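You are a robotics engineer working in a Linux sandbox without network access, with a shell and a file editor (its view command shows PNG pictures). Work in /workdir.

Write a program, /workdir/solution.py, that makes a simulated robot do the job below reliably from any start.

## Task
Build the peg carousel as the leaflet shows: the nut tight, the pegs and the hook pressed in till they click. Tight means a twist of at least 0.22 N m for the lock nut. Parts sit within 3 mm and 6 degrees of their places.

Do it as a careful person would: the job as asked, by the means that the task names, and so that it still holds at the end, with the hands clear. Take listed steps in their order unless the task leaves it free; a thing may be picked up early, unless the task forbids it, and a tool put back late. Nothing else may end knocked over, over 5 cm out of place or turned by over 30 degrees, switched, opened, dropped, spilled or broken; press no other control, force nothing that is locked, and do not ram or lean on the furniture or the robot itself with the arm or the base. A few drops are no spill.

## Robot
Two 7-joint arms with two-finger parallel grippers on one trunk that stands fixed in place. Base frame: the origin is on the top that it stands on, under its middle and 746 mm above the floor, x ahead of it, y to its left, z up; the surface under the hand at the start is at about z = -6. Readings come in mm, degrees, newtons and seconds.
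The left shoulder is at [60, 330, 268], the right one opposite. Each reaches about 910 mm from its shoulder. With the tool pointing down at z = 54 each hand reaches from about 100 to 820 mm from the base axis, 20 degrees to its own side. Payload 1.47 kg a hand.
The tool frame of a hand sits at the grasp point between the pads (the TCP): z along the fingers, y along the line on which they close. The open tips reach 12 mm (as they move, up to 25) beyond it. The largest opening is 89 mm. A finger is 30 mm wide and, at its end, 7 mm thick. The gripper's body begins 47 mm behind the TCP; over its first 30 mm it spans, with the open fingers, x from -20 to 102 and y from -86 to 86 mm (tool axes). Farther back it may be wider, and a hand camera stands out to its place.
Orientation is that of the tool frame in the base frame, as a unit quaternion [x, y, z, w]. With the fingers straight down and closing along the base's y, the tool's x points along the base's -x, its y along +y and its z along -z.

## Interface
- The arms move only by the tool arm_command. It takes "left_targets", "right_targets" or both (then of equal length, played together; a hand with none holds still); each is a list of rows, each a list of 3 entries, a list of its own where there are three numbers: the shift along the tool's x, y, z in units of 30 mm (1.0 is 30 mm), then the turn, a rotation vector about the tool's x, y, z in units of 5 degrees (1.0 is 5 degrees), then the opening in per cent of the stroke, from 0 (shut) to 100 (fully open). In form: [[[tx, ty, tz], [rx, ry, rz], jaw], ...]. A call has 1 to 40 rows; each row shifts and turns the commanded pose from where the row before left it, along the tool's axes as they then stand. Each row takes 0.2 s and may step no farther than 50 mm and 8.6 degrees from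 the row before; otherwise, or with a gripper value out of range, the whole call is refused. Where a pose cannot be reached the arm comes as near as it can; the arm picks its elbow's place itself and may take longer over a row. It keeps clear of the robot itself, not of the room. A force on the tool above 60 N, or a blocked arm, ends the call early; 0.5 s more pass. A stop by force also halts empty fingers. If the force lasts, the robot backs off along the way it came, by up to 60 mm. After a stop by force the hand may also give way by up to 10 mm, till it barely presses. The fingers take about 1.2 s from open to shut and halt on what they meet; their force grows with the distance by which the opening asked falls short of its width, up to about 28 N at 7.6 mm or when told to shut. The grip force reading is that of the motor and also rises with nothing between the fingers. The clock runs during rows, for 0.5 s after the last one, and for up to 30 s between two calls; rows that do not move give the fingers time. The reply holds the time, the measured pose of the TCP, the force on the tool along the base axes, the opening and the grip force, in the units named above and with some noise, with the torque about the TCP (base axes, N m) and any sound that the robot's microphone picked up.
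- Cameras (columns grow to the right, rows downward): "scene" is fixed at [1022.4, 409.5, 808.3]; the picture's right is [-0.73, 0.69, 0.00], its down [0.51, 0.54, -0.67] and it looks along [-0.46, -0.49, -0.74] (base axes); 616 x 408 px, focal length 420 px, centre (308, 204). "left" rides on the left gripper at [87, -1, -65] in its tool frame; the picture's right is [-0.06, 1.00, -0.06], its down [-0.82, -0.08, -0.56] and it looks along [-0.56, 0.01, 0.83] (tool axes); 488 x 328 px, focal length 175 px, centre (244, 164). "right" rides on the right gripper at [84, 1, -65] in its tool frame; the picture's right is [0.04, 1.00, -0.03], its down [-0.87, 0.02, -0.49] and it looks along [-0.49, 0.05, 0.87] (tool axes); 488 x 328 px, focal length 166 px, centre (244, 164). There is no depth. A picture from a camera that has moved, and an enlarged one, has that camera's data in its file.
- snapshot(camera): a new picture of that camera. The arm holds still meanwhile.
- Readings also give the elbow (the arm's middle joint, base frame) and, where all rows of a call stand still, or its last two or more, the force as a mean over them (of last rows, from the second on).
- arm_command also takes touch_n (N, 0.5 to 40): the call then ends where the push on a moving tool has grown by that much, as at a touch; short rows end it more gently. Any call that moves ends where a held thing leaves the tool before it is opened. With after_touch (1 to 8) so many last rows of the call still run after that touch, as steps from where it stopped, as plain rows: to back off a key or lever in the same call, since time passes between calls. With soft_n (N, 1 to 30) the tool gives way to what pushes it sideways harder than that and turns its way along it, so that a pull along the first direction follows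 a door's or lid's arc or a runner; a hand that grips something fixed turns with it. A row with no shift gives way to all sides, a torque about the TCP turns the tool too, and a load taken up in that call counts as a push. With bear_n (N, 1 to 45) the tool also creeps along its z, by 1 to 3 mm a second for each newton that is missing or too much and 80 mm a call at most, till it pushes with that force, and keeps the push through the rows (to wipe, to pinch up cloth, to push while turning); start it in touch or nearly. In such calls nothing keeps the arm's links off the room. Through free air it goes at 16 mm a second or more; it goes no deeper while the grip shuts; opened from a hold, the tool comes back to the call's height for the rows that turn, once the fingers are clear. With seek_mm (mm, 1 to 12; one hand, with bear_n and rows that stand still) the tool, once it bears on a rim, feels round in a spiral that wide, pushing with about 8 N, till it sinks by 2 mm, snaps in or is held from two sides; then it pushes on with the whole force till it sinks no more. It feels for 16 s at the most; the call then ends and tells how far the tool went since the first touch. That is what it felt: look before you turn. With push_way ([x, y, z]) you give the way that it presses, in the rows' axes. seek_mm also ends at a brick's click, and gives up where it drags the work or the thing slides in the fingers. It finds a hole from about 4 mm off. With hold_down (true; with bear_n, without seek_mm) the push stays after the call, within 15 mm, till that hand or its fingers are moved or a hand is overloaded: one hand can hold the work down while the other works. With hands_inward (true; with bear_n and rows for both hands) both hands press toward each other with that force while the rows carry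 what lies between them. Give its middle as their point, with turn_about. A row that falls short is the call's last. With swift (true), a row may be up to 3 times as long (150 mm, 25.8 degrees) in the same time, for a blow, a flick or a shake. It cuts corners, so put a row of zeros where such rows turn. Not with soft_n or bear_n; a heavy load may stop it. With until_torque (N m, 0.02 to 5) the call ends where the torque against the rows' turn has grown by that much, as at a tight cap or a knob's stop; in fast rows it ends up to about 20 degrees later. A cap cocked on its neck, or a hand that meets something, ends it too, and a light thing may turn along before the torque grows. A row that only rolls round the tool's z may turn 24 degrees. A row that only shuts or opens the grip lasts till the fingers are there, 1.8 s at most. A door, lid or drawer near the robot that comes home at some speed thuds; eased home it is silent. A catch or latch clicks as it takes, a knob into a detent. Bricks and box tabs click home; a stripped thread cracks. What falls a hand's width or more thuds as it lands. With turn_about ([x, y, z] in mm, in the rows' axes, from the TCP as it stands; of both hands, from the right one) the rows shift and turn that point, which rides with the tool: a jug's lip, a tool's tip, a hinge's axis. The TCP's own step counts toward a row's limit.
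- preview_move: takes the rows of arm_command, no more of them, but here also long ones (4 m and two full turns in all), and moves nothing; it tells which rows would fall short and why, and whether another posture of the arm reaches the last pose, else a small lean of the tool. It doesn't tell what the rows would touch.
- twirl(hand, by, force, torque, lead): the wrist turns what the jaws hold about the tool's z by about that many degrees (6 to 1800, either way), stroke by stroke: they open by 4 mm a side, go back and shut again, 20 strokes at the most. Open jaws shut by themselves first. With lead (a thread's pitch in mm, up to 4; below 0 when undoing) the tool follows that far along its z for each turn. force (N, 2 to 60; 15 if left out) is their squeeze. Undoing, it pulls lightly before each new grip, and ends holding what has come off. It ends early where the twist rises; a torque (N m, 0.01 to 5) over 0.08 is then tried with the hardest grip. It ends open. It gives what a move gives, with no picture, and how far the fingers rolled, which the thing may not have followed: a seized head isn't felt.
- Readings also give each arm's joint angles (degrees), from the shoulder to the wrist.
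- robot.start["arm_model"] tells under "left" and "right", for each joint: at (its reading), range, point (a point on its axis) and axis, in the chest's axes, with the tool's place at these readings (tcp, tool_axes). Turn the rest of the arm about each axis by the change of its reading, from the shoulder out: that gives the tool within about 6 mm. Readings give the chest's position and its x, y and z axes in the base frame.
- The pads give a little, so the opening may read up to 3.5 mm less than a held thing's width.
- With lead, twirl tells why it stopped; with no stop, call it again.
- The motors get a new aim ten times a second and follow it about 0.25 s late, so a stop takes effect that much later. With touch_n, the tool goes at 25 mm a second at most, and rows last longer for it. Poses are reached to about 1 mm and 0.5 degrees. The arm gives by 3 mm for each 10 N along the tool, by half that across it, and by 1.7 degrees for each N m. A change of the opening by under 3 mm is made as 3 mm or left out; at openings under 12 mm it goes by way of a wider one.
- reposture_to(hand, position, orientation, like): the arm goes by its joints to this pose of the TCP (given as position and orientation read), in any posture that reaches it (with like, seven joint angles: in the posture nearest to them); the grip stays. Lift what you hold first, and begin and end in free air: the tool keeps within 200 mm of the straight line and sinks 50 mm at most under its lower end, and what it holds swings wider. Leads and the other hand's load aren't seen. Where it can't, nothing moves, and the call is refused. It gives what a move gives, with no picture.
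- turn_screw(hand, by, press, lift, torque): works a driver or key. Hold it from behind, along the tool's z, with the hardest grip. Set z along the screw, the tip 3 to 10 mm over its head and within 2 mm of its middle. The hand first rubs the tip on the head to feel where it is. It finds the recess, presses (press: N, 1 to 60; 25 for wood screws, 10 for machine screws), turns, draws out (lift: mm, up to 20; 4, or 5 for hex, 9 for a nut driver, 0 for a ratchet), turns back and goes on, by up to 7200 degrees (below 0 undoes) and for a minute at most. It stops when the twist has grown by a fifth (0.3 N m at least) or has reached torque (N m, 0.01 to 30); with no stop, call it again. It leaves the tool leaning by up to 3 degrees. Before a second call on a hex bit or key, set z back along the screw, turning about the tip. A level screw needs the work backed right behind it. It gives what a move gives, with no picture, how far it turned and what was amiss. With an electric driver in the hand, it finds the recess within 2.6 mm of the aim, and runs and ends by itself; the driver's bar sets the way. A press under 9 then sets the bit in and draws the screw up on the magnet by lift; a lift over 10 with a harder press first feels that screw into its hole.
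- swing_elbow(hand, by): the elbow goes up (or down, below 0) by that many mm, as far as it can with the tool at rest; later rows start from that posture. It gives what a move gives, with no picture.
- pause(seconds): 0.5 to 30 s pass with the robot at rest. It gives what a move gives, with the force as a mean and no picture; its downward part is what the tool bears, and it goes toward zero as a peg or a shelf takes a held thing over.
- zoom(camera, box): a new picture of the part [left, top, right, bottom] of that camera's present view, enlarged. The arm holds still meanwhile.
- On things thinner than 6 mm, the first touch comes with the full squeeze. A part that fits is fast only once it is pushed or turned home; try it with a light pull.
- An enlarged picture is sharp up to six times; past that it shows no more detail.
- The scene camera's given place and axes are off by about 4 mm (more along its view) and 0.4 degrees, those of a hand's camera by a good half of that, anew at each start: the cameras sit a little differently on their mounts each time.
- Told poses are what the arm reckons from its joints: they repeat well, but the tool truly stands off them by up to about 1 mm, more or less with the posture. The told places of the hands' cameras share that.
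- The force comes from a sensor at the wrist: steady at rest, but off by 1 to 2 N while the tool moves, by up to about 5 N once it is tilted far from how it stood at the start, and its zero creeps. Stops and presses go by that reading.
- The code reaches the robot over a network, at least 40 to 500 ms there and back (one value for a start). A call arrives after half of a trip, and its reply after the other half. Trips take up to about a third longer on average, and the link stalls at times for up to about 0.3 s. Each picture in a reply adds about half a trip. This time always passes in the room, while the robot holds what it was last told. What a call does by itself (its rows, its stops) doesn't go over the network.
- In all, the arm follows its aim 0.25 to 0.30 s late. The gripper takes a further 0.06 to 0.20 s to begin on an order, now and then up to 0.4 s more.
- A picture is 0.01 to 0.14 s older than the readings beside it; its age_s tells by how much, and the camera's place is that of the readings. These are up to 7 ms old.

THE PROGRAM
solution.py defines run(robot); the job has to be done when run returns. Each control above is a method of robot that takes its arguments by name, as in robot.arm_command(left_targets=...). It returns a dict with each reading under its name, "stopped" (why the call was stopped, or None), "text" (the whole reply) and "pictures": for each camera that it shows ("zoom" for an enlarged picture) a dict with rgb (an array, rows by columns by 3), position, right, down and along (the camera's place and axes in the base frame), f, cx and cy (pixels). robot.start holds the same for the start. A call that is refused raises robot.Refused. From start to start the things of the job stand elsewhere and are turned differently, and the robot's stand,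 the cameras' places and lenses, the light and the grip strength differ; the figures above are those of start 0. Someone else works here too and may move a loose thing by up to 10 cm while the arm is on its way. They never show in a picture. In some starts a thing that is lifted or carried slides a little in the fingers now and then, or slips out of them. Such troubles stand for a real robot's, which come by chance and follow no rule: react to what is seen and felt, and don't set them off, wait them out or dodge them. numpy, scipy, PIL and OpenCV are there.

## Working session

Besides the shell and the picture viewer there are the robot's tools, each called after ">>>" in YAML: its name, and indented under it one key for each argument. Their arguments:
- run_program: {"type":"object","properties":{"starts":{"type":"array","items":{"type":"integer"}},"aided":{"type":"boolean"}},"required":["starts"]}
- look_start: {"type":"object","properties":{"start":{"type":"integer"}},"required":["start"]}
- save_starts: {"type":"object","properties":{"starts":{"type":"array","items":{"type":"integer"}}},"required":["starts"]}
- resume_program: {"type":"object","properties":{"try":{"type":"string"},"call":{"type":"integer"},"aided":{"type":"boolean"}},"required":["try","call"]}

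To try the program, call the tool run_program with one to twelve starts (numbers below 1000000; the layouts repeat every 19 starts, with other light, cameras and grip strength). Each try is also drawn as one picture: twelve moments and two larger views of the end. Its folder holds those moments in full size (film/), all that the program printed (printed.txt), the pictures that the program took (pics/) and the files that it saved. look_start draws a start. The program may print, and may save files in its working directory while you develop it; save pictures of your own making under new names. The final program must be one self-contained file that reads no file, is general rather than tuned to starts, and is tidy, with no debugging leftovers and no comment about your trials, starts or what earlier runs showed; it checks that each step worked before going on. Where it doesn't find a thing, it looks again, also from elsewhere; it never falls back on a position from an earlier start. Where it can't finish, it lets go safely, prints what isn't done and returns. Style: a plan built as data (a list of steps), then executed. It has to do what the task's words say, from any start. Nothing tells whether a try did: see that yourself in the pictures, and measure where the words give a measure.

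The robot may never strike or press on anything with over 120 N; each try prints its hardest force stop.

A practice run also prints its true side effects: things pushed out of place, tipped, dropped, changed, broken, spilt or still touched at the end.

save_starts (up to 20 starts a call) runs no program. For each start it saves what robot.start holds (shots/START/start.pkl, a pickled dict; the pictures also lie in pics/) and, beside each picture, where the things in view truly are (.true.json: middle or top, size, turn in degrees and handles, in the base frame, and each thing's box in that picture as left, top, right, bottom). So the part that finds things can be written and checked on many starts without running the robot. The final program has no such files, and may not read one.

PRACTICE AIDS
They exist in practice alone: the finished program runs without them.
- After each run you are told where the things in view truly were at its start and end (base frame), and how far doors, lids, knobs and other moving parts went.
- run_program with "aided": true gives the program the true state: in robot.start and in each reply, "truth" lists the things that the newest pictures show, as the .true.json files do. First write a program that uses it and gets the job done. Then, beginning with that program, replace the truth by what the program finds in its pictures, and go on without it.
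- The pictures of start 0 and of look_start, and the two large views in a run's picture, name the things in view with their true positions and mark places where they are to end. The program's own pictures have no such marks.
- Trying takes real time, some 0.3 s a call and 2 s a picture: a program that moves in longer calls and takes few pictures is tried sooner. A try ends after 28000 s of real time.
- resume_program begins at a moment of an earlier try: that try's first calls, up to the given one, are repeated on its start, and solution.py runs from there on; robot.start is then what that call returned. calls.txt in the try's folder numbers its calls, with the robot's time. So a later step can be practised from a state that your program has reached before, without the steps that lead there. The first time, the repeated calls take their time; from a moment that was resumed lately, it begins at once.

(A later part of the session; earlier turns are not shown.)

>>> run_program:
  starts: [102,105,107,111,116]
  aided: true

```text
start 102: the program ran to its end; ended at 671 s after 431 calls; force stops 0; side effects: none; picture: runs/030_start102/film.png
truly, at the start (base frame, mm): carousel arm middle [701.0, -78.0, 5.0], turned 136.0 degrees; carousel arm middle [698.0, -236.0, 9.0], turned 170.0 degrees; carousel arm middle [600.0, -139.0, 19.0], turned 99.0 degrees; carousel arm middle [558.0, -145.0, 19.0], turned 99.0 degrees; carousel arm middle [532.0, -28.0, 10.0], turned 30.0 degrees; carousel arm middle [416.0, -206.0, 4.0], turned -96.0 degrees; hanging peg middle [445.0, 337.0, 44.0], turned -6.0 degrees; hanging peg middle [407.0, 283.0, 44.0], turned -106.0 degrees; hanging peg middle [453.0, 290.0, 44.0], turned -69.0 degrees; hanging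 peg middle [498.0, 297.0, 44.0], turned -160.0 degrees; hanging peg middle [483.0, 392.0, 44.0], turned 66.0 degrees; hanging peg middle [536.0, 351.0, 44.0], turned 29.0 degrees; hanging peg middle [392.0, 377.0, 44.0], turned -6.0 degrees; hanging peg middle [438.0, 385.0, 44.0], turned -42.0 degrees; hanging peg middle [400.0, 330.0, 44.0], turned 108.0 degrees; hanging peg middle [529.0, 399.0, 44.0], turned 45.0 degrees
truly, at the end (base frame, mm): carousel arm middle [614.0, 112.0, 61.0], turned 9.0 degrees; carousel arm middle [497.0, 158.0, 61.0], turned 128.0 degrees; carousel arm middle [519.0, 32.0, 61.0], turned -107.0 degrees; carousel arm middle [588.0, 44.0, 61.0], turned -51.0 degrees; carousel arm middle [470.0, 90.0, 61.0], turned -171.0 degrees; carousel arm middle [568.0, 169.0, 61.0], turned 69.0 degrees; hanging peg middle [446.0, 337.0, 44.0], turned -6.0 degrees; hanging peg middle [408.0, 283.0, 44.0], turned -106.0 degrees; hanging peg middle [453.0, 290.0, 44.0], turned -69.0 degrees; hanging peg middle [498.0, 297.0, 44.0], turned -160.0 degrees; hanging peg middle [484.0, 392.0, 44.0], turned 66.0 degrees; hanging peg middle [536.0, 351.0, 44.0], turned 29.0 degrees; hanging peg middle [393.0, 377.0, 44.0], turned -6.0 degrees; hanging peg middle [438.0, 385.0, 44.0], turned -42.0 degrees; hanging peg middle [400.0, 330.0, 44.0], turned 108.0 degrees; hanging peg middle [529.0, 399.0, 44.0], turned 45.0 degrees
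4 22 27 30 34 38 43 45 52 52 50 42 40 37 32 28 25 22 20 15 5 8 24 37 45 53
end 990 s 431 calls

start 105: the program ran to its end; ended at 433 s after 310 calls; force stops 0; side effects: none; picture: runs/030_start105/film.png
truly, at the start (base frame, mm): carousel arm middle [568.0, -237.0, 24.0], turned 79.0 degrees; carousel arm middle [527.0, -229.0, 24.0], turned 79.0 degrees; carousel arm middle [485.0, -221.0, 24.0], turned 79.0 degrees; carousel arm middle [444.0, -213.0, 24.0], turned 79.0 degrees; carousel arm middle [403.0, -206.0, 24.0], turned 79.0 degrees; carousel arm middle [362.0, -198.0, 24.0], turned 79.0 degrees; hanging peg middle [582.0, 215.0, 49.0], turned -7.0 degrees; hanging peg middle [510.0, 326.0, 49.0], turned 39.0 degrees; hanging peg middle [546.0, 270.0, 49.0], turned -164.0 degrees; hanging peg middle [537.0, 223.0, 49.0], turned 180.0 degrees; hanging peg middle [464.0, 335.0, 49.0], turned 70.0 degrees; hanging peg middle [634.0, 298.0, 17.0], turned -99.0 degrees; hanging peg middle [600.0, 309.0, 49.0], turned -30.0 degrees; hanging peg middle [438.0, 202.0, 17.0], turned 139.0 degrees; hanging peg middle [651.0, 222.0, 17.0], turned 13.0 degrees; hanging peg middle [492.0, 232.0, 49.0], turned -78.0 degrees
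truly, at the end (base frame, mm): carousel arm middle [498.0, -47.0, 66.0], turned -100.0 degrees; carousel arm middle [566.0, -24.0, 66.0], turned -42.0 degrees; carousel arm middle [443.0, 2.0, 66.0], turned -161.0 degrees; carousel arm middle [582.0, 46.0, 66.0], turned 17.0 degrees; carousel arm middle [458.0, 74.0, 66.0], turned 139.0 degrees; carousel arm middle [529.0, 96.0, 66.0], turned 78.0 degrees; hanging peg middle [582.0, 215.0, 49.0], turned -7.0 degrees; hanging peg middle [510.0, 326.0, 49.0], turned 39.0 degrees; hanging peg middle [546.0, 270.0, 49.0], turned -164.0 degrees; hanging peg middle [537.0, 223.0, 49.0], turned 180.0 degrees; hanging peg middle [464.0, 335.0, 49.0], turned 70.0 degrees; hanging peg middle [635.0, 298.0, 17.0], turned -99.0 degrees; hanging peg middle [600.0, 309.0, 49.0], turned -30.0 degrees; hanging peg middle [438.0, 202.0, 17.0], turned 139.0 degrees; hanging peg middle [651.0, 222.0, 17.0], turned 13.0 degrees; hanging peg middle [492.0, 232.0, 49.0], turned -78.0 degrees
5 20 24 28 32 42 52 63 61 55 52 48 46 43 40 36 33 28 20 20 40 51 61 61 54 52
end 698 s 310 calls

start 107: the program ran to its end; ended at 517 s after 325 calls; force stops 0; side effects: none; picture: runs/030_start107/film.png
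truly, at the start (base frame, mm): carousel arm middle [566.0, -296.0, 22.0], turned 81.0 degrees; carousel arm middle [525.0, -290.0, 22.0], turned 81.0 degrees; carousel arm middle [593.0, -193.0, 9.0], turned -12.0 degrees; carousel arm middle [442.0, -277.0, 22.0], turned 81.0 degrees; carousel arm middle [401.0, -270.0, 22.0], turned 81.0 degrees; carousel arm middle [359.0, -263.0, 22.0], turned 81.0 degrees; hanging peg middle [483.0, 217.0, 47.0], turned 18.0 degrees; hanging peg middle [536.0, 258.0, 47.0], turned -85.0 degrees; hanging peg middle [623.0, 252.0, 16.0], turned -179.0 degrees; hanging peg middle [613.0, 210.0, 16.0], turned -15.0 degrees; hanging peg middle [647.0, 159.0, 16.0], turned -91.0 degrees; hanging peg middle [566.0, 156.0, 47.0], turned -97.0 degrees; hanging peg middle [387.0, 266.0, 4.0], turned -87.0 degrees; hanging peg middle [394.0, 151.0, 15.0], turned -170.0 degrees; hanging peg middle [438.0, 225.0, 47.0], turned 137.0 degrees; hanging peg middle [574.0, 203.0, 47.0], turned -4.0 degrees
truly, at the end (base frame, mm): carousel arm middle [485.0, -107.0, 64.0], turned -102.0 degrees; carousel arm middle [554.0, -87.0, 64.0], turned -43.0 degrees; carousel arm middle [521.0, 34.0, 64.0], turned 75.0 degrees; carousel arm middle [432.0, -56.0, 64.0], turned -163.0 degrees; carousel arm middle [572.0, -18.0, 64.0], turned 15.0 degrees; carousel arm middle [451.0, 16.0, 64.0], turned 135.0 degrees; hanging peg middle [483.0, 218.0, 47.0], turned 18.0 degrees; hanging peg middle [536.0, 258.0, 47.0], turned -85.0 degrees; hanging peg middle [624.0, 252.0, 16.0], turned -179.0 degrees; hanging peg middle [613.0, 210.0, 16.0], turned -15.0 degrees; hanging peg middle [647.0, 159.0, 16.0], turned -91.0 degrees; hanging peg middle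 [566.0, 156.0, 47.0], turned -97.0 degrees; hanging peg middle [387.0, 266.0, 4.0], turned -87.0 degrees; hanging peg middle [392.0, 151.0, 14.0], turned -168.0 degrees; hanging peg middle [438.0, 225.0, 47.0], turned 137.0 degrees; hanging peg middle [574.0, 203.0, 47.0], turned -4.0 degrees
4 19 23 23 26 28 34 36 41 55 50 49 50 56 55 64 66 69 72 71 79 85 94 73 65 65
end 792 s 325 calls

start 111: the program ran to its end; ended at 570 s after 338 calls; force stops 0; side effects: none; picture: runs/030_start111/film.png
truly, at the start (base frame, mm): carousel arm middle [550.0, -342.0, 22.0], turned 85.0 degrees; carousel arm middle [508.0, -338.0, 22.0], turned 85.0 degrees; carousel arm middle [466.0, -334.0, 22.0], turned 85.0 degrees; carousel arm middle [506.0, -436.0, 8.0], turned 6.0 degrees; carousel arm middle [400.0, -221.0, 12.0], turned -32.0 degrees; carousel arm middle [341.0, -322.0, 22.0], turned 85.0 degrees; hanging peg middle [388.0, 170.0, 46.0], turned -78.0 degrees; hanging peg middle [484.0, 209.0, 46.0], turned 121.0 degrees; hanging peg middle [429.0, 118.0, 46.0], turned 87.0 degrees; hanging peg middle [479.0, 161.0, 46.0], turned 169.0 degrees; hanging peg middle [600.0, 111.0, 15.0], turned -118.0 degrees; hanging peg middle [623.0, 175.0, 15.0], turned 98.0 degrees; hanging peg middle [392.0, 218.0, 46.0], turned -179.0 degrees; hanging peg middle [525.0, 63.0, 15.0], turned -9.0 degrees; hanging peg middle [438.0, 213.0, 46.0], turned 157.0 degrees; hanging peg middle [434.0, 166.0, 46.0], turned 168.0 degrees
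truly, at the end (base frame, mm): carousel arm middle [460.0, -160.0, 64.0], turned -96.0 degrees; carousel arm middle [526.0, -132.0, 64.0], turned -37.0 degrees; carousel arm middle [402.0, -116.0, 64.0], turned -156.0 degrees; carousel arm middle [478.0, -16.0, 64.0], turned 83.0 degrees; carousel arm middle [412.0, -43.0, 64.0], turned 142.0 degrees; carousel arm middle [537.0, -61.0, 64.0], turned 22.0 degrees; hanging peg middle [388.0, 170.0, 46.0], turned -78.0 degrees; hanging peg middle [484.0, 209.0, 46.0], turned 121.0 degrees; hanging peg middle [429.0, 118.0, 46.0], turned 87.0 degrees; hanging peg middle [480.0, 161.0, 46.0], turned 169.0 degrees; hanging peg middle [600.0, 111.0, 15.0], turned -118.0 degrees; hanging peg middle [623.0, 175.0, 15.0], turned 98.0 degrees; hanging peg middle [392.0, 218.0, 46.0], turned -179.0 degrees; hanging peg middle [525.0, 63.0, 15.0], turned -9.0 degrees; hanging peg middle [438.0, 213.0, 46.0], turned 157.0 degrees; hanging peg middle [434.0, 166.0, 46.0], turned 168.0 degrees
-1 16 18 11 10 23 27 31 32 37 43 47 51 55 56 54 50 38 38 36 33 30 27 22 20 11
end 876 s 338 calls

start 116: the program ran to its end; ended at 551 s after 330 calls; force stops 0; side effects: none; picture: runs/030_start116/film.png
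truly, at the start (base frame, mm): carousel arm middle [563.0, -134.0, 25.0], turned -98.0 degrees; carousel arm middle [516.0, -101.0, 25.0], turned 77.0 degrees; carousel arm middle [475.0, -91.0, 25.0], turned 77.0 degrees; carousel arm middle [457.0, 9.0, 16.0], turned -20.0 degrees; carousel arm middle [393.0, -73.0, 25.0], turned 77.0 degrees; carousel arm middle [352.0, -63.0, 25.0], turned 77.0 degrees; hanging peg middle [553.0, 398.0, 50.0], turned 172.0 degrees; hanging peg middle [518.0, 455.0, 50.0], turned -153.0 degrees; hanging peg middle [452.0, 372.0, 50.0], turned 109.0 degrees; hanging peg middle [542.0, 351.0, 50.0], turned -13.0 degrees; hanging peg middle [608.0, 435.0, 50.0], turned 1.0 degrees; hanging peg middle [645.0, 338.0, 19.0], turned -134.0 degrees; hanging peg middle [449.0, 492.0, 18.0], turned 77.0 degrees; hanging peg middle [587.0, 341.0, 50.0], turned -106.0 degrees; hanging peg middle [636.0, 407.0, 19.0], turned -151.0 degrees; hanging peg middle [594.0, 308.0, 19.0], turned 163.0 degrees
truly, at the end (base frame, mm): carousel arm middle [533.0, 222.0, 67.0], turned 72.0 degrees; carousel arm middle [491.0, 83.0, 67.0], turned -104.0 degrees; carousel arm middle [559.0, 99.0, 67.0], turned -48.0 degrees; carousel arm middle [462.0, 208.0, 67.0], turned 131.0 degrees; carousel arm middle [439.0, 138.0, 67.0], turned -168.0 degrees; carousel arm middle [582.0, 168.0, 67.0], turned 12.0 degrees; hanging peg middle [553.0, 398.0, 50.0], turned 172.0 degrees; hanging peg middle [519.0, 455.0, 50.0], turned -153.0 degrees; hanging peg middle [452.0, 372.0, 50.0], turned 109.0 degrees; hanging peg middle [542.0, 351.0, 50.0], turned -13.0 degrees; hanging peg middle [608.0, 435.0, 50.0], turned 1.0 degrees; hanging peg middle [645.0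, 338.0, 19.0], turned -134.0 degrees; hanging peg middle [450.0, 492.0, 18.0], turned 77.0 degrees; hanging peg middle [587.0, 341.0, 50.0], turned -106.0 degrees; hanging peg middle [636.0, 407.0, 19.0], turned -151.0 degrees; hanging peg middle [594.0, 308.0, 19.0], turned 163.0 degrees
6 8 12 16 19 25 30 54 40 43 51 57 62 66 70 73 78 82 79 72 69 67 63 61 57 53
end 830 s 330 calls
```

```bash
cd /workdir && ls runs | tail -20 && wc -l src/*.py
```

```text
028_start105
028_start106
028_start107
028_start108
028_start109
029_start101
029_start102
029_start106
029_start110
029_start111
029_start113
029_start114
029_start116
029_start117
029_start118
030_start102
030_start105
030_start107
030_start111
030_start116
   145 src/a_base.py
   171 src/b_shapes.py
   198 src/c_photo.py
   155 src/d_parts.py
   178 src/e_find.py
   238 src/f_hand.py
   124 src/g_scene.py
   407 src/h_plan.py
   524 src/i_cell.py
    57 src/j_run.py
  2197 total
```

```bash
cd /workdir && cat src/i_cell.py
```

```text
# ---------------------------------------------------------------- the robot at work

# Areas of the board, as ranges of x and y: its two halves, and the nooks in which a part can hide.
HALVES = (((-30, 420), (-205, 240)), ((-460, 30), (-205, 240)))
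NOOKS = (((-140, 140), (-140, 140)), ((140, 360), (-110, 30)), ((140, 360), (40, 210)))
NUT_STROKE, TIGHT = 240, 0.22
TAPS = [shift(x, y) for x, y in ((0, 0), (1.1, 0), (-0.6, 1), (-0.6, -1), (0.6, 1), (-1.1, 0), (0.6, -1), (0, 0))]
WIGGLE = [angle * np.eye(6)[axis] for axis in (4, 3, 5, 4) for angle in (2, 0, -2, -2, 0, 2)]


class Cell:
    """Both hands, and what they can do."""

    def __init__(self, robot):
        self.link = Link(robot)
        self.hands = [Hand(self.link, side) for side in ("left", "right")]
        self.scene = self.planner = None
        self.expected = sum(kind.count for kind in KINDS)

    def set_board(self, board):
        """Begins the scene. Until the table has been surveyed, the room over it and round the leaflet is kept clear."""
        leaflet = glimpse_leaflet(board, self.link.robot.start["pictures"]["scene"])
        self.scene = Scene(board, [box(900, 900, (TABLE_TOP, 0)).at(board)]
                           + [leaflet.at(pose(x * board[:3, 0])) for x in (-15, 15)])
        self.planner = Planner(self.scene, self.hands)
        for hand in self.hands:
            hand.walls = BEYOND.at(board)

    # ------------------------------------------------------------ moving

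    def travel(self, hand, goal):
        """Takes a hand to a pose in free air; if need be, by way of the air over the hub or of its post."""
        hand.leave()
        hand.aim, overhead = goal, pose(self.scene.board[:3, 3] + (0, 0, 170), goal[:3, :3])
        if not self.swing(hand, goal) and not any(self.swing(hand, via) and self.swing(hand, goal)
                                                  for via in (overhead, self.post(hand))):
            raise Trouble(f"the {hand.side} arm has no free way")

    def swing(self, hand, goal):
        """Swings an arm to a pose; tells whether there was a way."""
        if norm(untwist(inv(hand.pose) @ goal)) > 12:
            route = self.planner.route(hand, goal)
            if route is None:
                return False
            hand.settle(route[0], 6)
            hand.jump(*route[1:])
        hand.settle(goal, 3)
        return True

    def post(self, hand):
        """The pose, out of the other hand's way, from which a hand watches the carousel."""
        things, angles = self.scene.things(), lattice((490, 450, 410), (78, 66, 90, 102), (58, 50, 42))
        tools = np.array([hand.facing(self.scene.board[:3, 3], *some) for some in angles * (1, hand.sign, 1)])
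        gaps = np.minimum(hand.postures(tools, things)[1], room(things, tools, hand.width) / 2)
        return tools[np.argmin(np.abs(angles - angles[0]) @ (0.03, 0.05, 0.1) + 8 * nearness(gaps, 8) + 99 * (gaps <= 0))]

    def retire(self, hand):
        """Takes a hand to its post. If it has no way there, the other goes first, or else it feels its way a little."""
        other, post = self.planner.other(hand), self.post(hand)
        hand.leave()
        if not (self.swing(hand, post) or self.swing(other, self.post(other)) and self.swing(hand, post)):
            toward = (post - hand.pose)[:3, 3]
            hand.move(pose(60 * toward / max(norm(toward), 60)) @ hand.pose, touch_n=5)
        self.travel(hand, post)

    def come_in(self, hand):
        """Brings a hand in that is near or past the table's end; from past it, high over what may stand there."""
        board = self.scene.board
        here = inv(board) @ hand.pose
        x, y, z = here[:3, 3]
        if x > 500:
            hand.open(0)
            over = [(700, z, 0, 0), (700, max(z, 400), 10, 0), (680, 530, 30, 0), (470, 520, 20, 40)]
            for x, z, tilt, yaw in over if x > 595 else [(480, z, 0, 0)]:
                hand.settle(board @ shift(x, y, z) @ turn(y=-tilt) @ turn(z=-yaw) @ pose(axes=here[:3, :3]), 6, touch_n=6)

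    def make_way(self, hand):
        self.retire(self.planner.other(hand))

    def stand_clear(self):
        for hand in self.hands:
            hand.leave()
        for hand in sorted(self.hands, key=lambda hand: -hand.sign * hand.pose[1, 3]):
            self.retire(hand)

    # ------------------------------------------------------------ looking

    def find_hub(self):
        """Looks for the hub's white top, from where the hands are and then from farther out."""
        middle = np.array([550, 0, -6 - TABLE_TOP])
        for ahead, hand in product((0, 70, 70), self.hands):
            if hand.sign * hand.pose[1, 3] < 420:
                hand.settle(shift(ahead, 0.3 * ahead * hand.sign) @ hand.pose, 3)
            photo = hand.photograph(middle[None], margin=1000)
            quality, board = spot_hub(photo, middle, 380, 2, range(60, 120, 10))
            note(1, 'hub spotted', quality, board[:3, 3])
            if quality > 0.78:
                self.set_board(board)
                self.come_in(self.hands[0])
                return self.stand_clear()
        raise Trouble("the hub is not in view")

    def calibrate(self):
        """Fits the hub's pose, and the errors of both cameras and both arms, to pictures from many sides."""
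        near, sightings = self.scene.hub[:3, 3], []
        for k, hand in enumerate(self.hands):
            outward, whites = heading(near - hand.shoulder), []
            views = [hand.facing(near, distance, outward + hand.sign * azimuth, polar)
                     for distance, azimuth, polar in ((230, 120, 55), (180, 110, 20), (230, 0, -15), (180, -110, 20))]
            for view in views + [self.post(hand)]:
                if np.isfinite(hand.effort(view, self.scene.things())[0]):
                    self.travel(hand, view)
                    photo = hand.photograph(near[None], margin=55)
                    T, white, quality = measure_hub(photo, near)
                    note(2, 'sighting', quality)
                    if quality > 0.75:
                        sightings.append((k, photo.T, inv(photo.T) @ T))
                        whites.append(white)
            if len(whites) < 3:
                raise Trouble(f"the {hand.side} camera does not show the hub clearly")
            hand.white = np.median(whites, 0)

        def unpack(x):
            return pose(x[:3]) @ turn(z=x[3]), [(pose(v[:3]), twist(v[3:])) for v in x[4:].reshape(2, 9)]

        def misfit(x):
            board, errors = unpack(x)
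            left = np.array([untwist(inv(board) @ errors[k][0] @ camera @ errors[k][1] @ seen)
                             for k, camera, seen in sightings])
            left[:, 5] = wrap(left[:, 5], 60)
            return np.r_[(left / (0.4, 0.4, 0.4, 0.5, 0.5, 0.15)).ravel(),
                         x[4:] / np.tile((0.5, 0.5, 0.5, 2, 2, 6, 0.25, 0.25, 0.25), 2)]

        first = sightings[0][1] @ sightings[0][2]
        fit = least_squares(misfit, np.r_[first[:3, 3], heading(first[:, 0]), np.zeros(18)])
        note(1, 'calibrated', fit.x, fit.fun.std())
        board, errors = unpack(fit.x)
        self.set_board(board)
        for hand, error in zip(self.hands, errors):
            hand.arm_error, hand.camera_error = error

    def look(self, hand, points, distance, count, tiles=1):
        """Photos of the points from several sides."""
        self.make_way(hand)
        hand.leave()
        hand.open(STROKE)
        photos = []
        for _ in range(3 * count):
            try:
                self.travel(hand, self.planner.vantage(hand, points, distance, photos))
            except Trouble:
                note(1, 'TROUBLE vantage')
                hand.shunned += [hand.aim] * 3
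                continue
            photos.append(hand.photograph(points, tiles, 25))
            if len(photos) == count:
                return photos
        raise Trouble(f"the {hand.side} hand has too few places to look from")

    def watch(self, points):
        """A photo of the points by each hand, from where it is."""
        return [hand.photograph(points).behind(self.planner.other(hand).shape) for hand in self.hands]

    def inspect(self):
        self.scene.inspect(self.watch(np.concatenate([arm.skin for arm in self.scene.arms.values()])))

    def survey(self, *areas):
        """Looks over areas of the board, checks the loose parts known there and finds the others."""
        scene, albums, is_first = self.scene, [], len(areas) > 1
        for area in areas:
            low, high = np.transpose(area)
            hand, size = self.hands[int(sum(area[0]) < 0)], norm(high - low)
            floor = apply(scene.board, lattice(*np.linspace(low + 25, high - 25, 15).T, [MAT_TOP + 8]))
            albums.append(self.look(hand, floor[scene.jig.distance(floor) > 2], 130 + 0.4 * size, 4, 1 + int(size > 400)))
            if hand.wood is None:
                hand.white, hand.wood = learn_palette(scene.board, [photo.behind(scene.jig) for photo in albums[-1]])
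            for photo in albums[-1]:
                photo.white, photo.wood = hand.white, hand.wood
        if is_first:
            photos = sum(albums, [])
            scene.furniture = [find_leaflet(scene.board, photos)]
            scene.furniture += find_cloth(scene.board, [photo.behind(scene.solids) for photo in photos])
        for area, photos in zip(areas, albums):
            region = box(*area, 200).at(scene.board)
            for part in [part for part in scene.loose if region.distance(part.middle) < 0]:
                scene.confirm(part, photos)
            photos = [photo.behind(scene.things(*scene.loose)) for photo in photos]
            note(1, 'survey', area, keep=(area, photos, scene))
            scene.loose += find_racked(scene.board, photos, scene.parts)
            for kind in (HOOK, ARM, YELLOW, RED, NUT):
                scene.loose += search(kind, scene, area, photos)
        note(1, 'found', [sum(part.kind is kind for part in scene.parts) for kind in KINDS])

    def survey_round(self, part):
        x, y, _ = apply(inv(self.scene.board), part.middle)
        self.survey(((x - 140, x + 140), np.clip((y - 140, y + 140), *HALVES[0][1])))

    def take_stock(self, kind):
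        """Searches on as long as a part has gone missing or none of this kind is at hand."""
        scene = self.scene
        for area in NOOKS + HALVES:
            if len(scene.parts) < self.expected or not any(part.kind is kind for part in scene.loose):
                self.survey(area)
        self.expected = len(scene.parts)

    def follow(self, part, photos, **options):
        """Updates a loose part's pose and tells how it has changed."""
        before = part.T
        if not self.scene.confirm(part, photos, **options):
            self.survey_round(part)
            raise Trouble(f"the {part.kind.name} is no longer where it was seen")
        return part.T @ inv(before)

    def examine(self, part):
        """Takes a close look at a part that lies about."""
        if not part.racked:
            self.follow(part, self.look(self.planner.by_side(part)[0], part.skin[::4], 210, 2))

    def check_seat(self, part, spoke):
        """Tells whether a part sits in its seat, and if so counts it as built in."""
        scene, kind = self.scene, part.kind
        photos = self.watch(np.r_[part.skin, scene.hub_corners])
        T = scene.refit(part, photos, slack=(2, 2, 4, 3, 3, 4), shape=kind.top)
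        if T is None or abs(T[2, 3] - part.T[2, 3]) > 4:
            return False
        scene.built[kind, spoke], part.racked = part, True
        scene.inspect(photos)
        return True

    def check_grip(self, hand, photos):
        """Measures how the load lies in the fingers."""
        load, tool = hand.load, hand.pose
        play = 5 if load.pinch.is_round else 1
        T = self.scene.refit(Part(load.kind, tool @ load.T), photos, slack=(5, 0.6, 5, play, 15, play),
                             reaches=(9, 7, 5, 3, 2, 1.5, 1), pivot=tool @ pose((load.T @ load.pinch.frame)[:3, 3]))
        if T is None:
            raise Trouble(f"the {load.kind.name} does not lie in the fingers as it was taken")
        load.T = inv(tool) @ T

    # ------------------------------------------------------------ handling

    def take(self, part, reach):
        """Picks a loose part up, and returns the hand that holds it."""
        hand, middle = reach.hand, part.middle
        note(1, 'take', part.kind.name, apply(inv(self.scene.board), middle), hand.side, 'cost', reach.cost, 'w', reach.load.pinch.width, reach.opening, 'tilt', arccos(-reach.way[-1][2, 2]), len(reach.way), len(reach.exit), truth=part)
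        part.misses += 1
        self.make_way(hand)
        self.travel(hand, reach.way[0])
        hand.open(reach.opening)
        change = self.follow(part, [hand.photograph(part.skin)], slack=(4, 4, 0.05, 0.05, 0.05, 6), pivot=pose(middle))
        if norm(part.middle - middle) > 5:
            raise Trouble(f"the {part.kind.name} has been moved")
        hand.enter(change @ reach.way)
        hand.grasp(part, reach.load.pinch)
        self.scene.loose.remove(part)
        hand.exit = list(change @ reach.exit)
        hand.leave()
        return hand

    def fetch(self, part, seat):
        """Looks at a part and picks it up, after many misses with any grip; if it lies badly, frees it instead."""
        self.examine(part)
        reach = self.planner.pick(part, seat if part.misses < 4 else None)
        if reach is None or (part.misses > 2 and not part.racked):
            part.misses = 0 if reach else part.misses + 1
            self.free(part)
        return self.take(part, reach)

    def free(self, part):
        """Does one thing toward getting at a part: lays a neighbour aside, or rakes the part into the open."""
        planner, name = self.planner, part.kind.name
        neighbour = planner.in_the_way(part, Planner.pick)
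        raking = None if neighbour else planner.raking(part)
        if raking:
            self.rake(part, *raking)
            raise Trouble(f"the {name} had to be raked out first")
        neighbour = neighbour or planner.in_the_way(part, Planner.raking)
        if neighbour is None:
            raise Trouble(f"the fingers cannot get at the {name}")
        self.examine(neighbour)
        reach = planner.pick(neighbour)
        if reach:
            self.put_down(self.take(neighbour, reach))
        raise Trouble(f"a {neighbour.kind.name} lay in the way of the {name}")

    def rake(self, part, hand, way, reach):
        """Draws a part along with the shut fingers, or with an arm borrowed from the hub."""
        note(1, 'rake', part.kind.name, hand.side, bool(reach), (inv(self.scene.board) @ way)[2:, :3, 3])
        if reach:
            arm = self.scene.built.pop(RAKE)
            self.scene.loose.append(arm)
            self.take(arm, reach)
            self.check_grip(hand, self.watch(apply(hand.pose, hand.load.skin)))
            way = way @ reach.load.T @ inv(hand.load.T)
        self.make_way(hand)
        self.travel(hand, way[0])
        if not reach:
            hand.open(0)
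        hand.enter(way[:4])
        hand.move(way[4], touch_n=6)
        hand.exit[0] = way[1] @ inv(way[4]) @ hand.pose
        hand.leave()
        if reach:
            self.put_down(hand)
        self.survey_round(part)

    def hand_over(self, giver, seat):
        """Passes the load to the other hand, which takes it so that it can seat it."""
        load, meeting = giver.load, self.planner.meeting(giver, giver.load, seat)
        if meeting is None:
            raise Trouble(f"the {load.kind.name} has to be taken anew")
        place, reach = meeting
        taker, planned = reach.hand, Part(load.kind, place @ load.T)
        note(1, 'handover', apply(inv(self.scene.board), place[:3, 3]), place[:3, 2], reach.way[0][:3, 2], reach.cost)
        self.travel(giver, place)
        taker.open(reach.opening)
        self.travel(taker, reach.way[0])
        self.check_grip(giver, self.watch(planned.skin))
        part = Part(load.kind, giver.pose @ load.T)
        way = part.T @ inv(planned.T) @ reach.way
        if (room(giver.shape, way, reach.opening).min() < 0
                or taker.arm_room(self.scene.things(), taker.chain.follow(taker.joints, way)).min() < 1):
            raise Trouble(f"the {load.kind.name} has slid too far to be passed on")
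        taker.enter(way)
        taker.grasp(part, reach.load.pinch)
        giver.open(load.pinch.width + OPENINGS[0])
        taker.exit, giver.exit = [], [giver.pose @ shift(z=-STANDOFF)]
        giver.leave()
        return taker

    def put_down(self, hand):
        """Lays the load on a free spot of the mat."""
        hand.leave()
        self.make_way(hand)
        load, tool = hand.load, self.planner.resting(hand, hand.load)
        self.travel(hand, shift(z=20) @ tool @ shift(z=-STANDOFF))
        hand.exit = [hand.pose]
        if not hand.move(shift(z=8) @ tool, touch_n=3):
            hand.move(shift(z=-1) @ tool, touch_n=3)
        self.scene.loose.append(Part(load.kind, hand.pose @ load.T))
        hand.open(load.pinch.width + OPENINGS[0])
        hand.leave()

    def insert(self, hand, spoke):
        """Lowers the load into its seat and lets it go."""
        scene, load, kind = self.scene, hand.load, hand.load.kind
        place = self.planner.seating(hand, load, scene.seat(kind, spoke))
        if place is None:
            raise Trouble(f"the {kind.name} cannot be seated as it is held")
        spin, clicks = inv(scene.seat(kind, spoke)) @ place, self.link.clicks

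        def above(height):
            return shift(z=height) @ scene.seat(kind, spoke) @ spin @ inv(load.T)

        def height():
            return (hand.pose @ load.T - scene.seat(kind, spoke))[2, 3]

        self.make_way(hand)
        self.travel(hand, above(kind.entry + 36))
        hand.move(above(kind.entry + 18), touch_n=5)
        photos = self.watch(np.r_[apply(hand.pose, load.skin), apply(place, kind.skin), scene.hub_corners])
        self.check_grip(hand, photos)
        scene.inspect([photo.behind(load.bulk.at(hand.pose)) for photo in photos])
        hand.exit = [above(max(kind.entry, 15) + HOVER)]
        for aside in TAPS:
            hand.settle(aside @ above(kind.entry + 3), 0.35, touch_n=4)
            hand.move(aside @ above(-0.5), touch_n=4)
            note(1, 'lowered', height(), (hand.pose @ load.T - scene.seat(kind, spoke))[:2, 3], hand.reading('contact_force'))
            if height() < 0.6 * kind.entry:
                break
        down = (-hand.pose[2, :3]).tolist()
        if height() > 2:
            hand.play(np.zeros((5, 6)), bear_n=9, push_way=down, **({"seek_mm": 3} if height() > 0.6 * kind.entry else {}))
            note(1, 'sought', height(), (hand.pose @ load.T - scene.seat(kind, spoke))[:2, 3])
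        if 2 < height() < kind.entry - 4:
            hand.play(WIGGLE, bear_n=14, push_way=down)
            note(1, 'wiggled', height(), (hand.pose @ load.T - scene.seat(kind, spoke))[:2, 3])
        if height() > 4:
            raise Trouble(f"the {kind.name} does not go into its seat")
        hand.open(load.pinch.width + RELEASE)
        hand.leave()
        if not self.check_seat(Part(kind, scene.seat(kind, spoke) @ spin, clicked=self.link.clicks > clicks), spoke):
            raise Trouble(f"the {kind.name} does not sit in its seat")

    # ------------------------------------------------------------ the steps of the job

    def place(self, kind, spoke=0):
        """Fetches a part and sets it into its seat, unless it is there already."""
        scene = self.scene
        if len(scene.parts) < self.expected and (kind, spoke) not in scene.built:
            self.stand_clear()
            self.check_seat(Part(kind, scene.seat(kind, spoke)), spoke)
        if (kind, spoke) in scene.built:
            return
        self.take_stock(kind)
        wanted, seat = [part for part in scene.loose if part.kind is kind], scene.seat(kind, spoke)
        if not wanted:
            raise Trouble(f"no {kind.name} is to be seen")
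        hand = self.fetch(self.planner.easiest(wanted), seat)
        if self.planner.seating(hand, hand.load, seat) is None:
            hand = self.hand_over(hand, seat)
        self.insert(hand, spoke)

    def uncover(self):
        """Frees the parts that lie too far under the rack for the fingers, while an arm can still serve as a rake."""
        scene = self.scene
        self.place(*RAKE)
        self.take_stock(NUT)
        for part in scene.loose:
            if not part.racked and scene.jig.distance(part.skin + (0, 0, 48)).min() < 0:
                self.examine(part)
                if not self.planner.without(scene.loose).pick(part):
                    self.free(part)

    def tighten(self):
        """One hand keeps the carousel from turning while the other screws the nut down and twists it tight."""
        scene, nut = self.scene, self.scene.built[NUT, 0]
        hand, middle, astride = self.planner.screwing()
        helper = self.planner.other(hand)
        note(1, 'screwing', hand.side, arccos(-astride[2, 2]), apply(inv(scene.board), astride[:3, 3]))
        self.make_way(hand)
        self.travel(hand, shift(z=HOVER) @ middle @ turn(z=-NUT_STROKE / 2))
        self.travel(helper, astride @ shift(z=-STANDOFF))
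        helper.open(38)
        helper.enter([helper.pose, astride])
        helper.open(26.5)
        hand.exit, met = [hand.pose], False
        left = (nut.T[2, 3] - scene.hub[2, 3] - NUT_HOME) / LEAD * 360
        while not met and left > -900:
            start = middle @ turn(z=-NUT_STROKE / 2)
            hand.open(46)
            hand.roll(-NUT_STROKE / 2 - untwist(inv(middle) @ hand.pose)[5], 24)
            hand.settle(start, 1, touch_n=5)
            zero = hand.reading("torque")[2]
            hand.open(0)
            if abs(hand.width - 35) > 3:
                raise Trouble("the fingers do not hold the nut by its knob")
            met = hand.roll(NUT_STROKE, 24 if left > 2 * NUT_STROKE else 6, bear_n=3, until_torque=0.12)
            left -= NUT_STROKE
            middle[2, 3] = hand.pose[2, 3]
            note(1, 'stroke', left, middle[2, 3] - scene.hub[2, 3] - 5 - tip(36), helper.reading('contact_force'))
        tight = hand.wrench(1.45 * TIGHT, zero) > 1.15 * TIGHT
        hand.open(46)
        helper.open(38)
        hand.exit = [shift(z=HOVER) @ hand.pose]
        self.stand_clear()
        photos = self.watch(apply(scene.hub, lattice((-120, 120), (-120, 120), [0])))
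        nut.T = scene.hub @ shift(z=NUT_HOME + 1)
        scene.inspect(photos)
        T = scene.refit(nut, photos, slack=(1, 1, 6, 0.1, 0.1, 0.1))
        if T is not None:
            nut.T = T
        if not tight or nut.T[2, 3] - scene.hub[2, 3] > NUT_HOME + 2:
            raise Trouble("the nut is not down and tight")

    def press(self, kind, spoke=0):
        """Presses a part in with the fingertips till it clicks. Outer pegs would tip the carousel: it is held down."""
        scene, part = self.scene, self.scene.built[kind, spoke]
        if part.clicked:
            return
        stands = self.planner.pressing(part, [scene.built[YELLOW, (spoke + k) % 6] for k in (2, 3, 4) if kind is RED])
        if len(stands) == 1:
            self.make_way(stands[0][0])
        else:
            self.stand_clear()
        planned = [rest.T for _, rest, _ in stands]
        for hand, _, tool in stands:
            self.travel(hand, shift(z=HOVER + 45 * (kind is HOOK)) @ tool)
            hand.open(22 * (kind is HOOK))
        self.inspect()
        clicks = self.link.clicks
        for (hand, rest, tool), before in zip(stands, planned):
            tool = pose(rest.T[:3, 3] - before[:3, 3]) @ tool
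            hand.rest_on(tool, 14 * (rest is not part))
        for force in (16, 28, 40):
            hand.move(pose(45 * hand.plumb) @ hand.pose, touch_n=force)
            note(1, 'pressed', force, (hand.pose - tool)[:3, 3], [h.reading('contact_force') for h in self.hands])
            part.clicked = self.link.clicks > clicks
            if part.clicked:
                break
        hand.open(22 * (kind is HOOK))
        for hand, _, _ in reversed(stands):
            hand.leave()
        if not part.clicked:
            raise Trouble(f"the {kind.name} did not click")

    def straighten(self, spoke):
        """Sets an arm straight in its socket: the fingers shut where its end belongs, while the hub is held down."""
        scene = self.scene
        self.stand_clear()
        self.inspect()
        if scene.askew(spoke) < 1:
            return
        (holder, _, tool), astride = self.planner.straightening(spoke)
        hand = self.planner.other(holder)
        holder.open(0)
        hand.open(ASTRIDE)
        self.travel(hand, scene.seat(ARM, spoke) @ astride @ shift(z=-STANDOFF))
        self.travel(holder, shift(z=HOVER) @ tool)
        holder.rest_on(tool, 18)
        self.inspect()
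        note(1, 'straighten', spoke, hand.side, arccos(-astride[2, 2]), heading(scene.hub[:, 0]), np.array([scene.askew(k) for k in range(6)]))
        hand.enter([hand.pose, scene.seat(ARM, spoke) @ astride])
        hand.open(0)
        hand.open(ASTRIDE)
        scene.arms[spoke].T = scene.seat(ARM, spoke)
        self.stand_clear()
        self.inspect()
        note(1, 'straightened', heading(scene.hub[:, 0]), np.array([scene.askew(k) for k in range(6)]))
        if scene.askew(spoke) > 1.5:
            raise Trouble("the arm is not yet straight")

    def recover(self):
        """After a trouble: both hands back to free air, and empty."""
        for hand in sorted(self.hands, key=lambda hand: hand.load is not None):
            hand.shunned.append(hand.aim)
            if hand.load is None and hand.jaw == 0 and hand.width > 2:
                hand.open(hand.width + OPENINGS[0])
            hand.leave()
        for hand in self.hands:
            if hand.load:
                self.put_down(hand)
```

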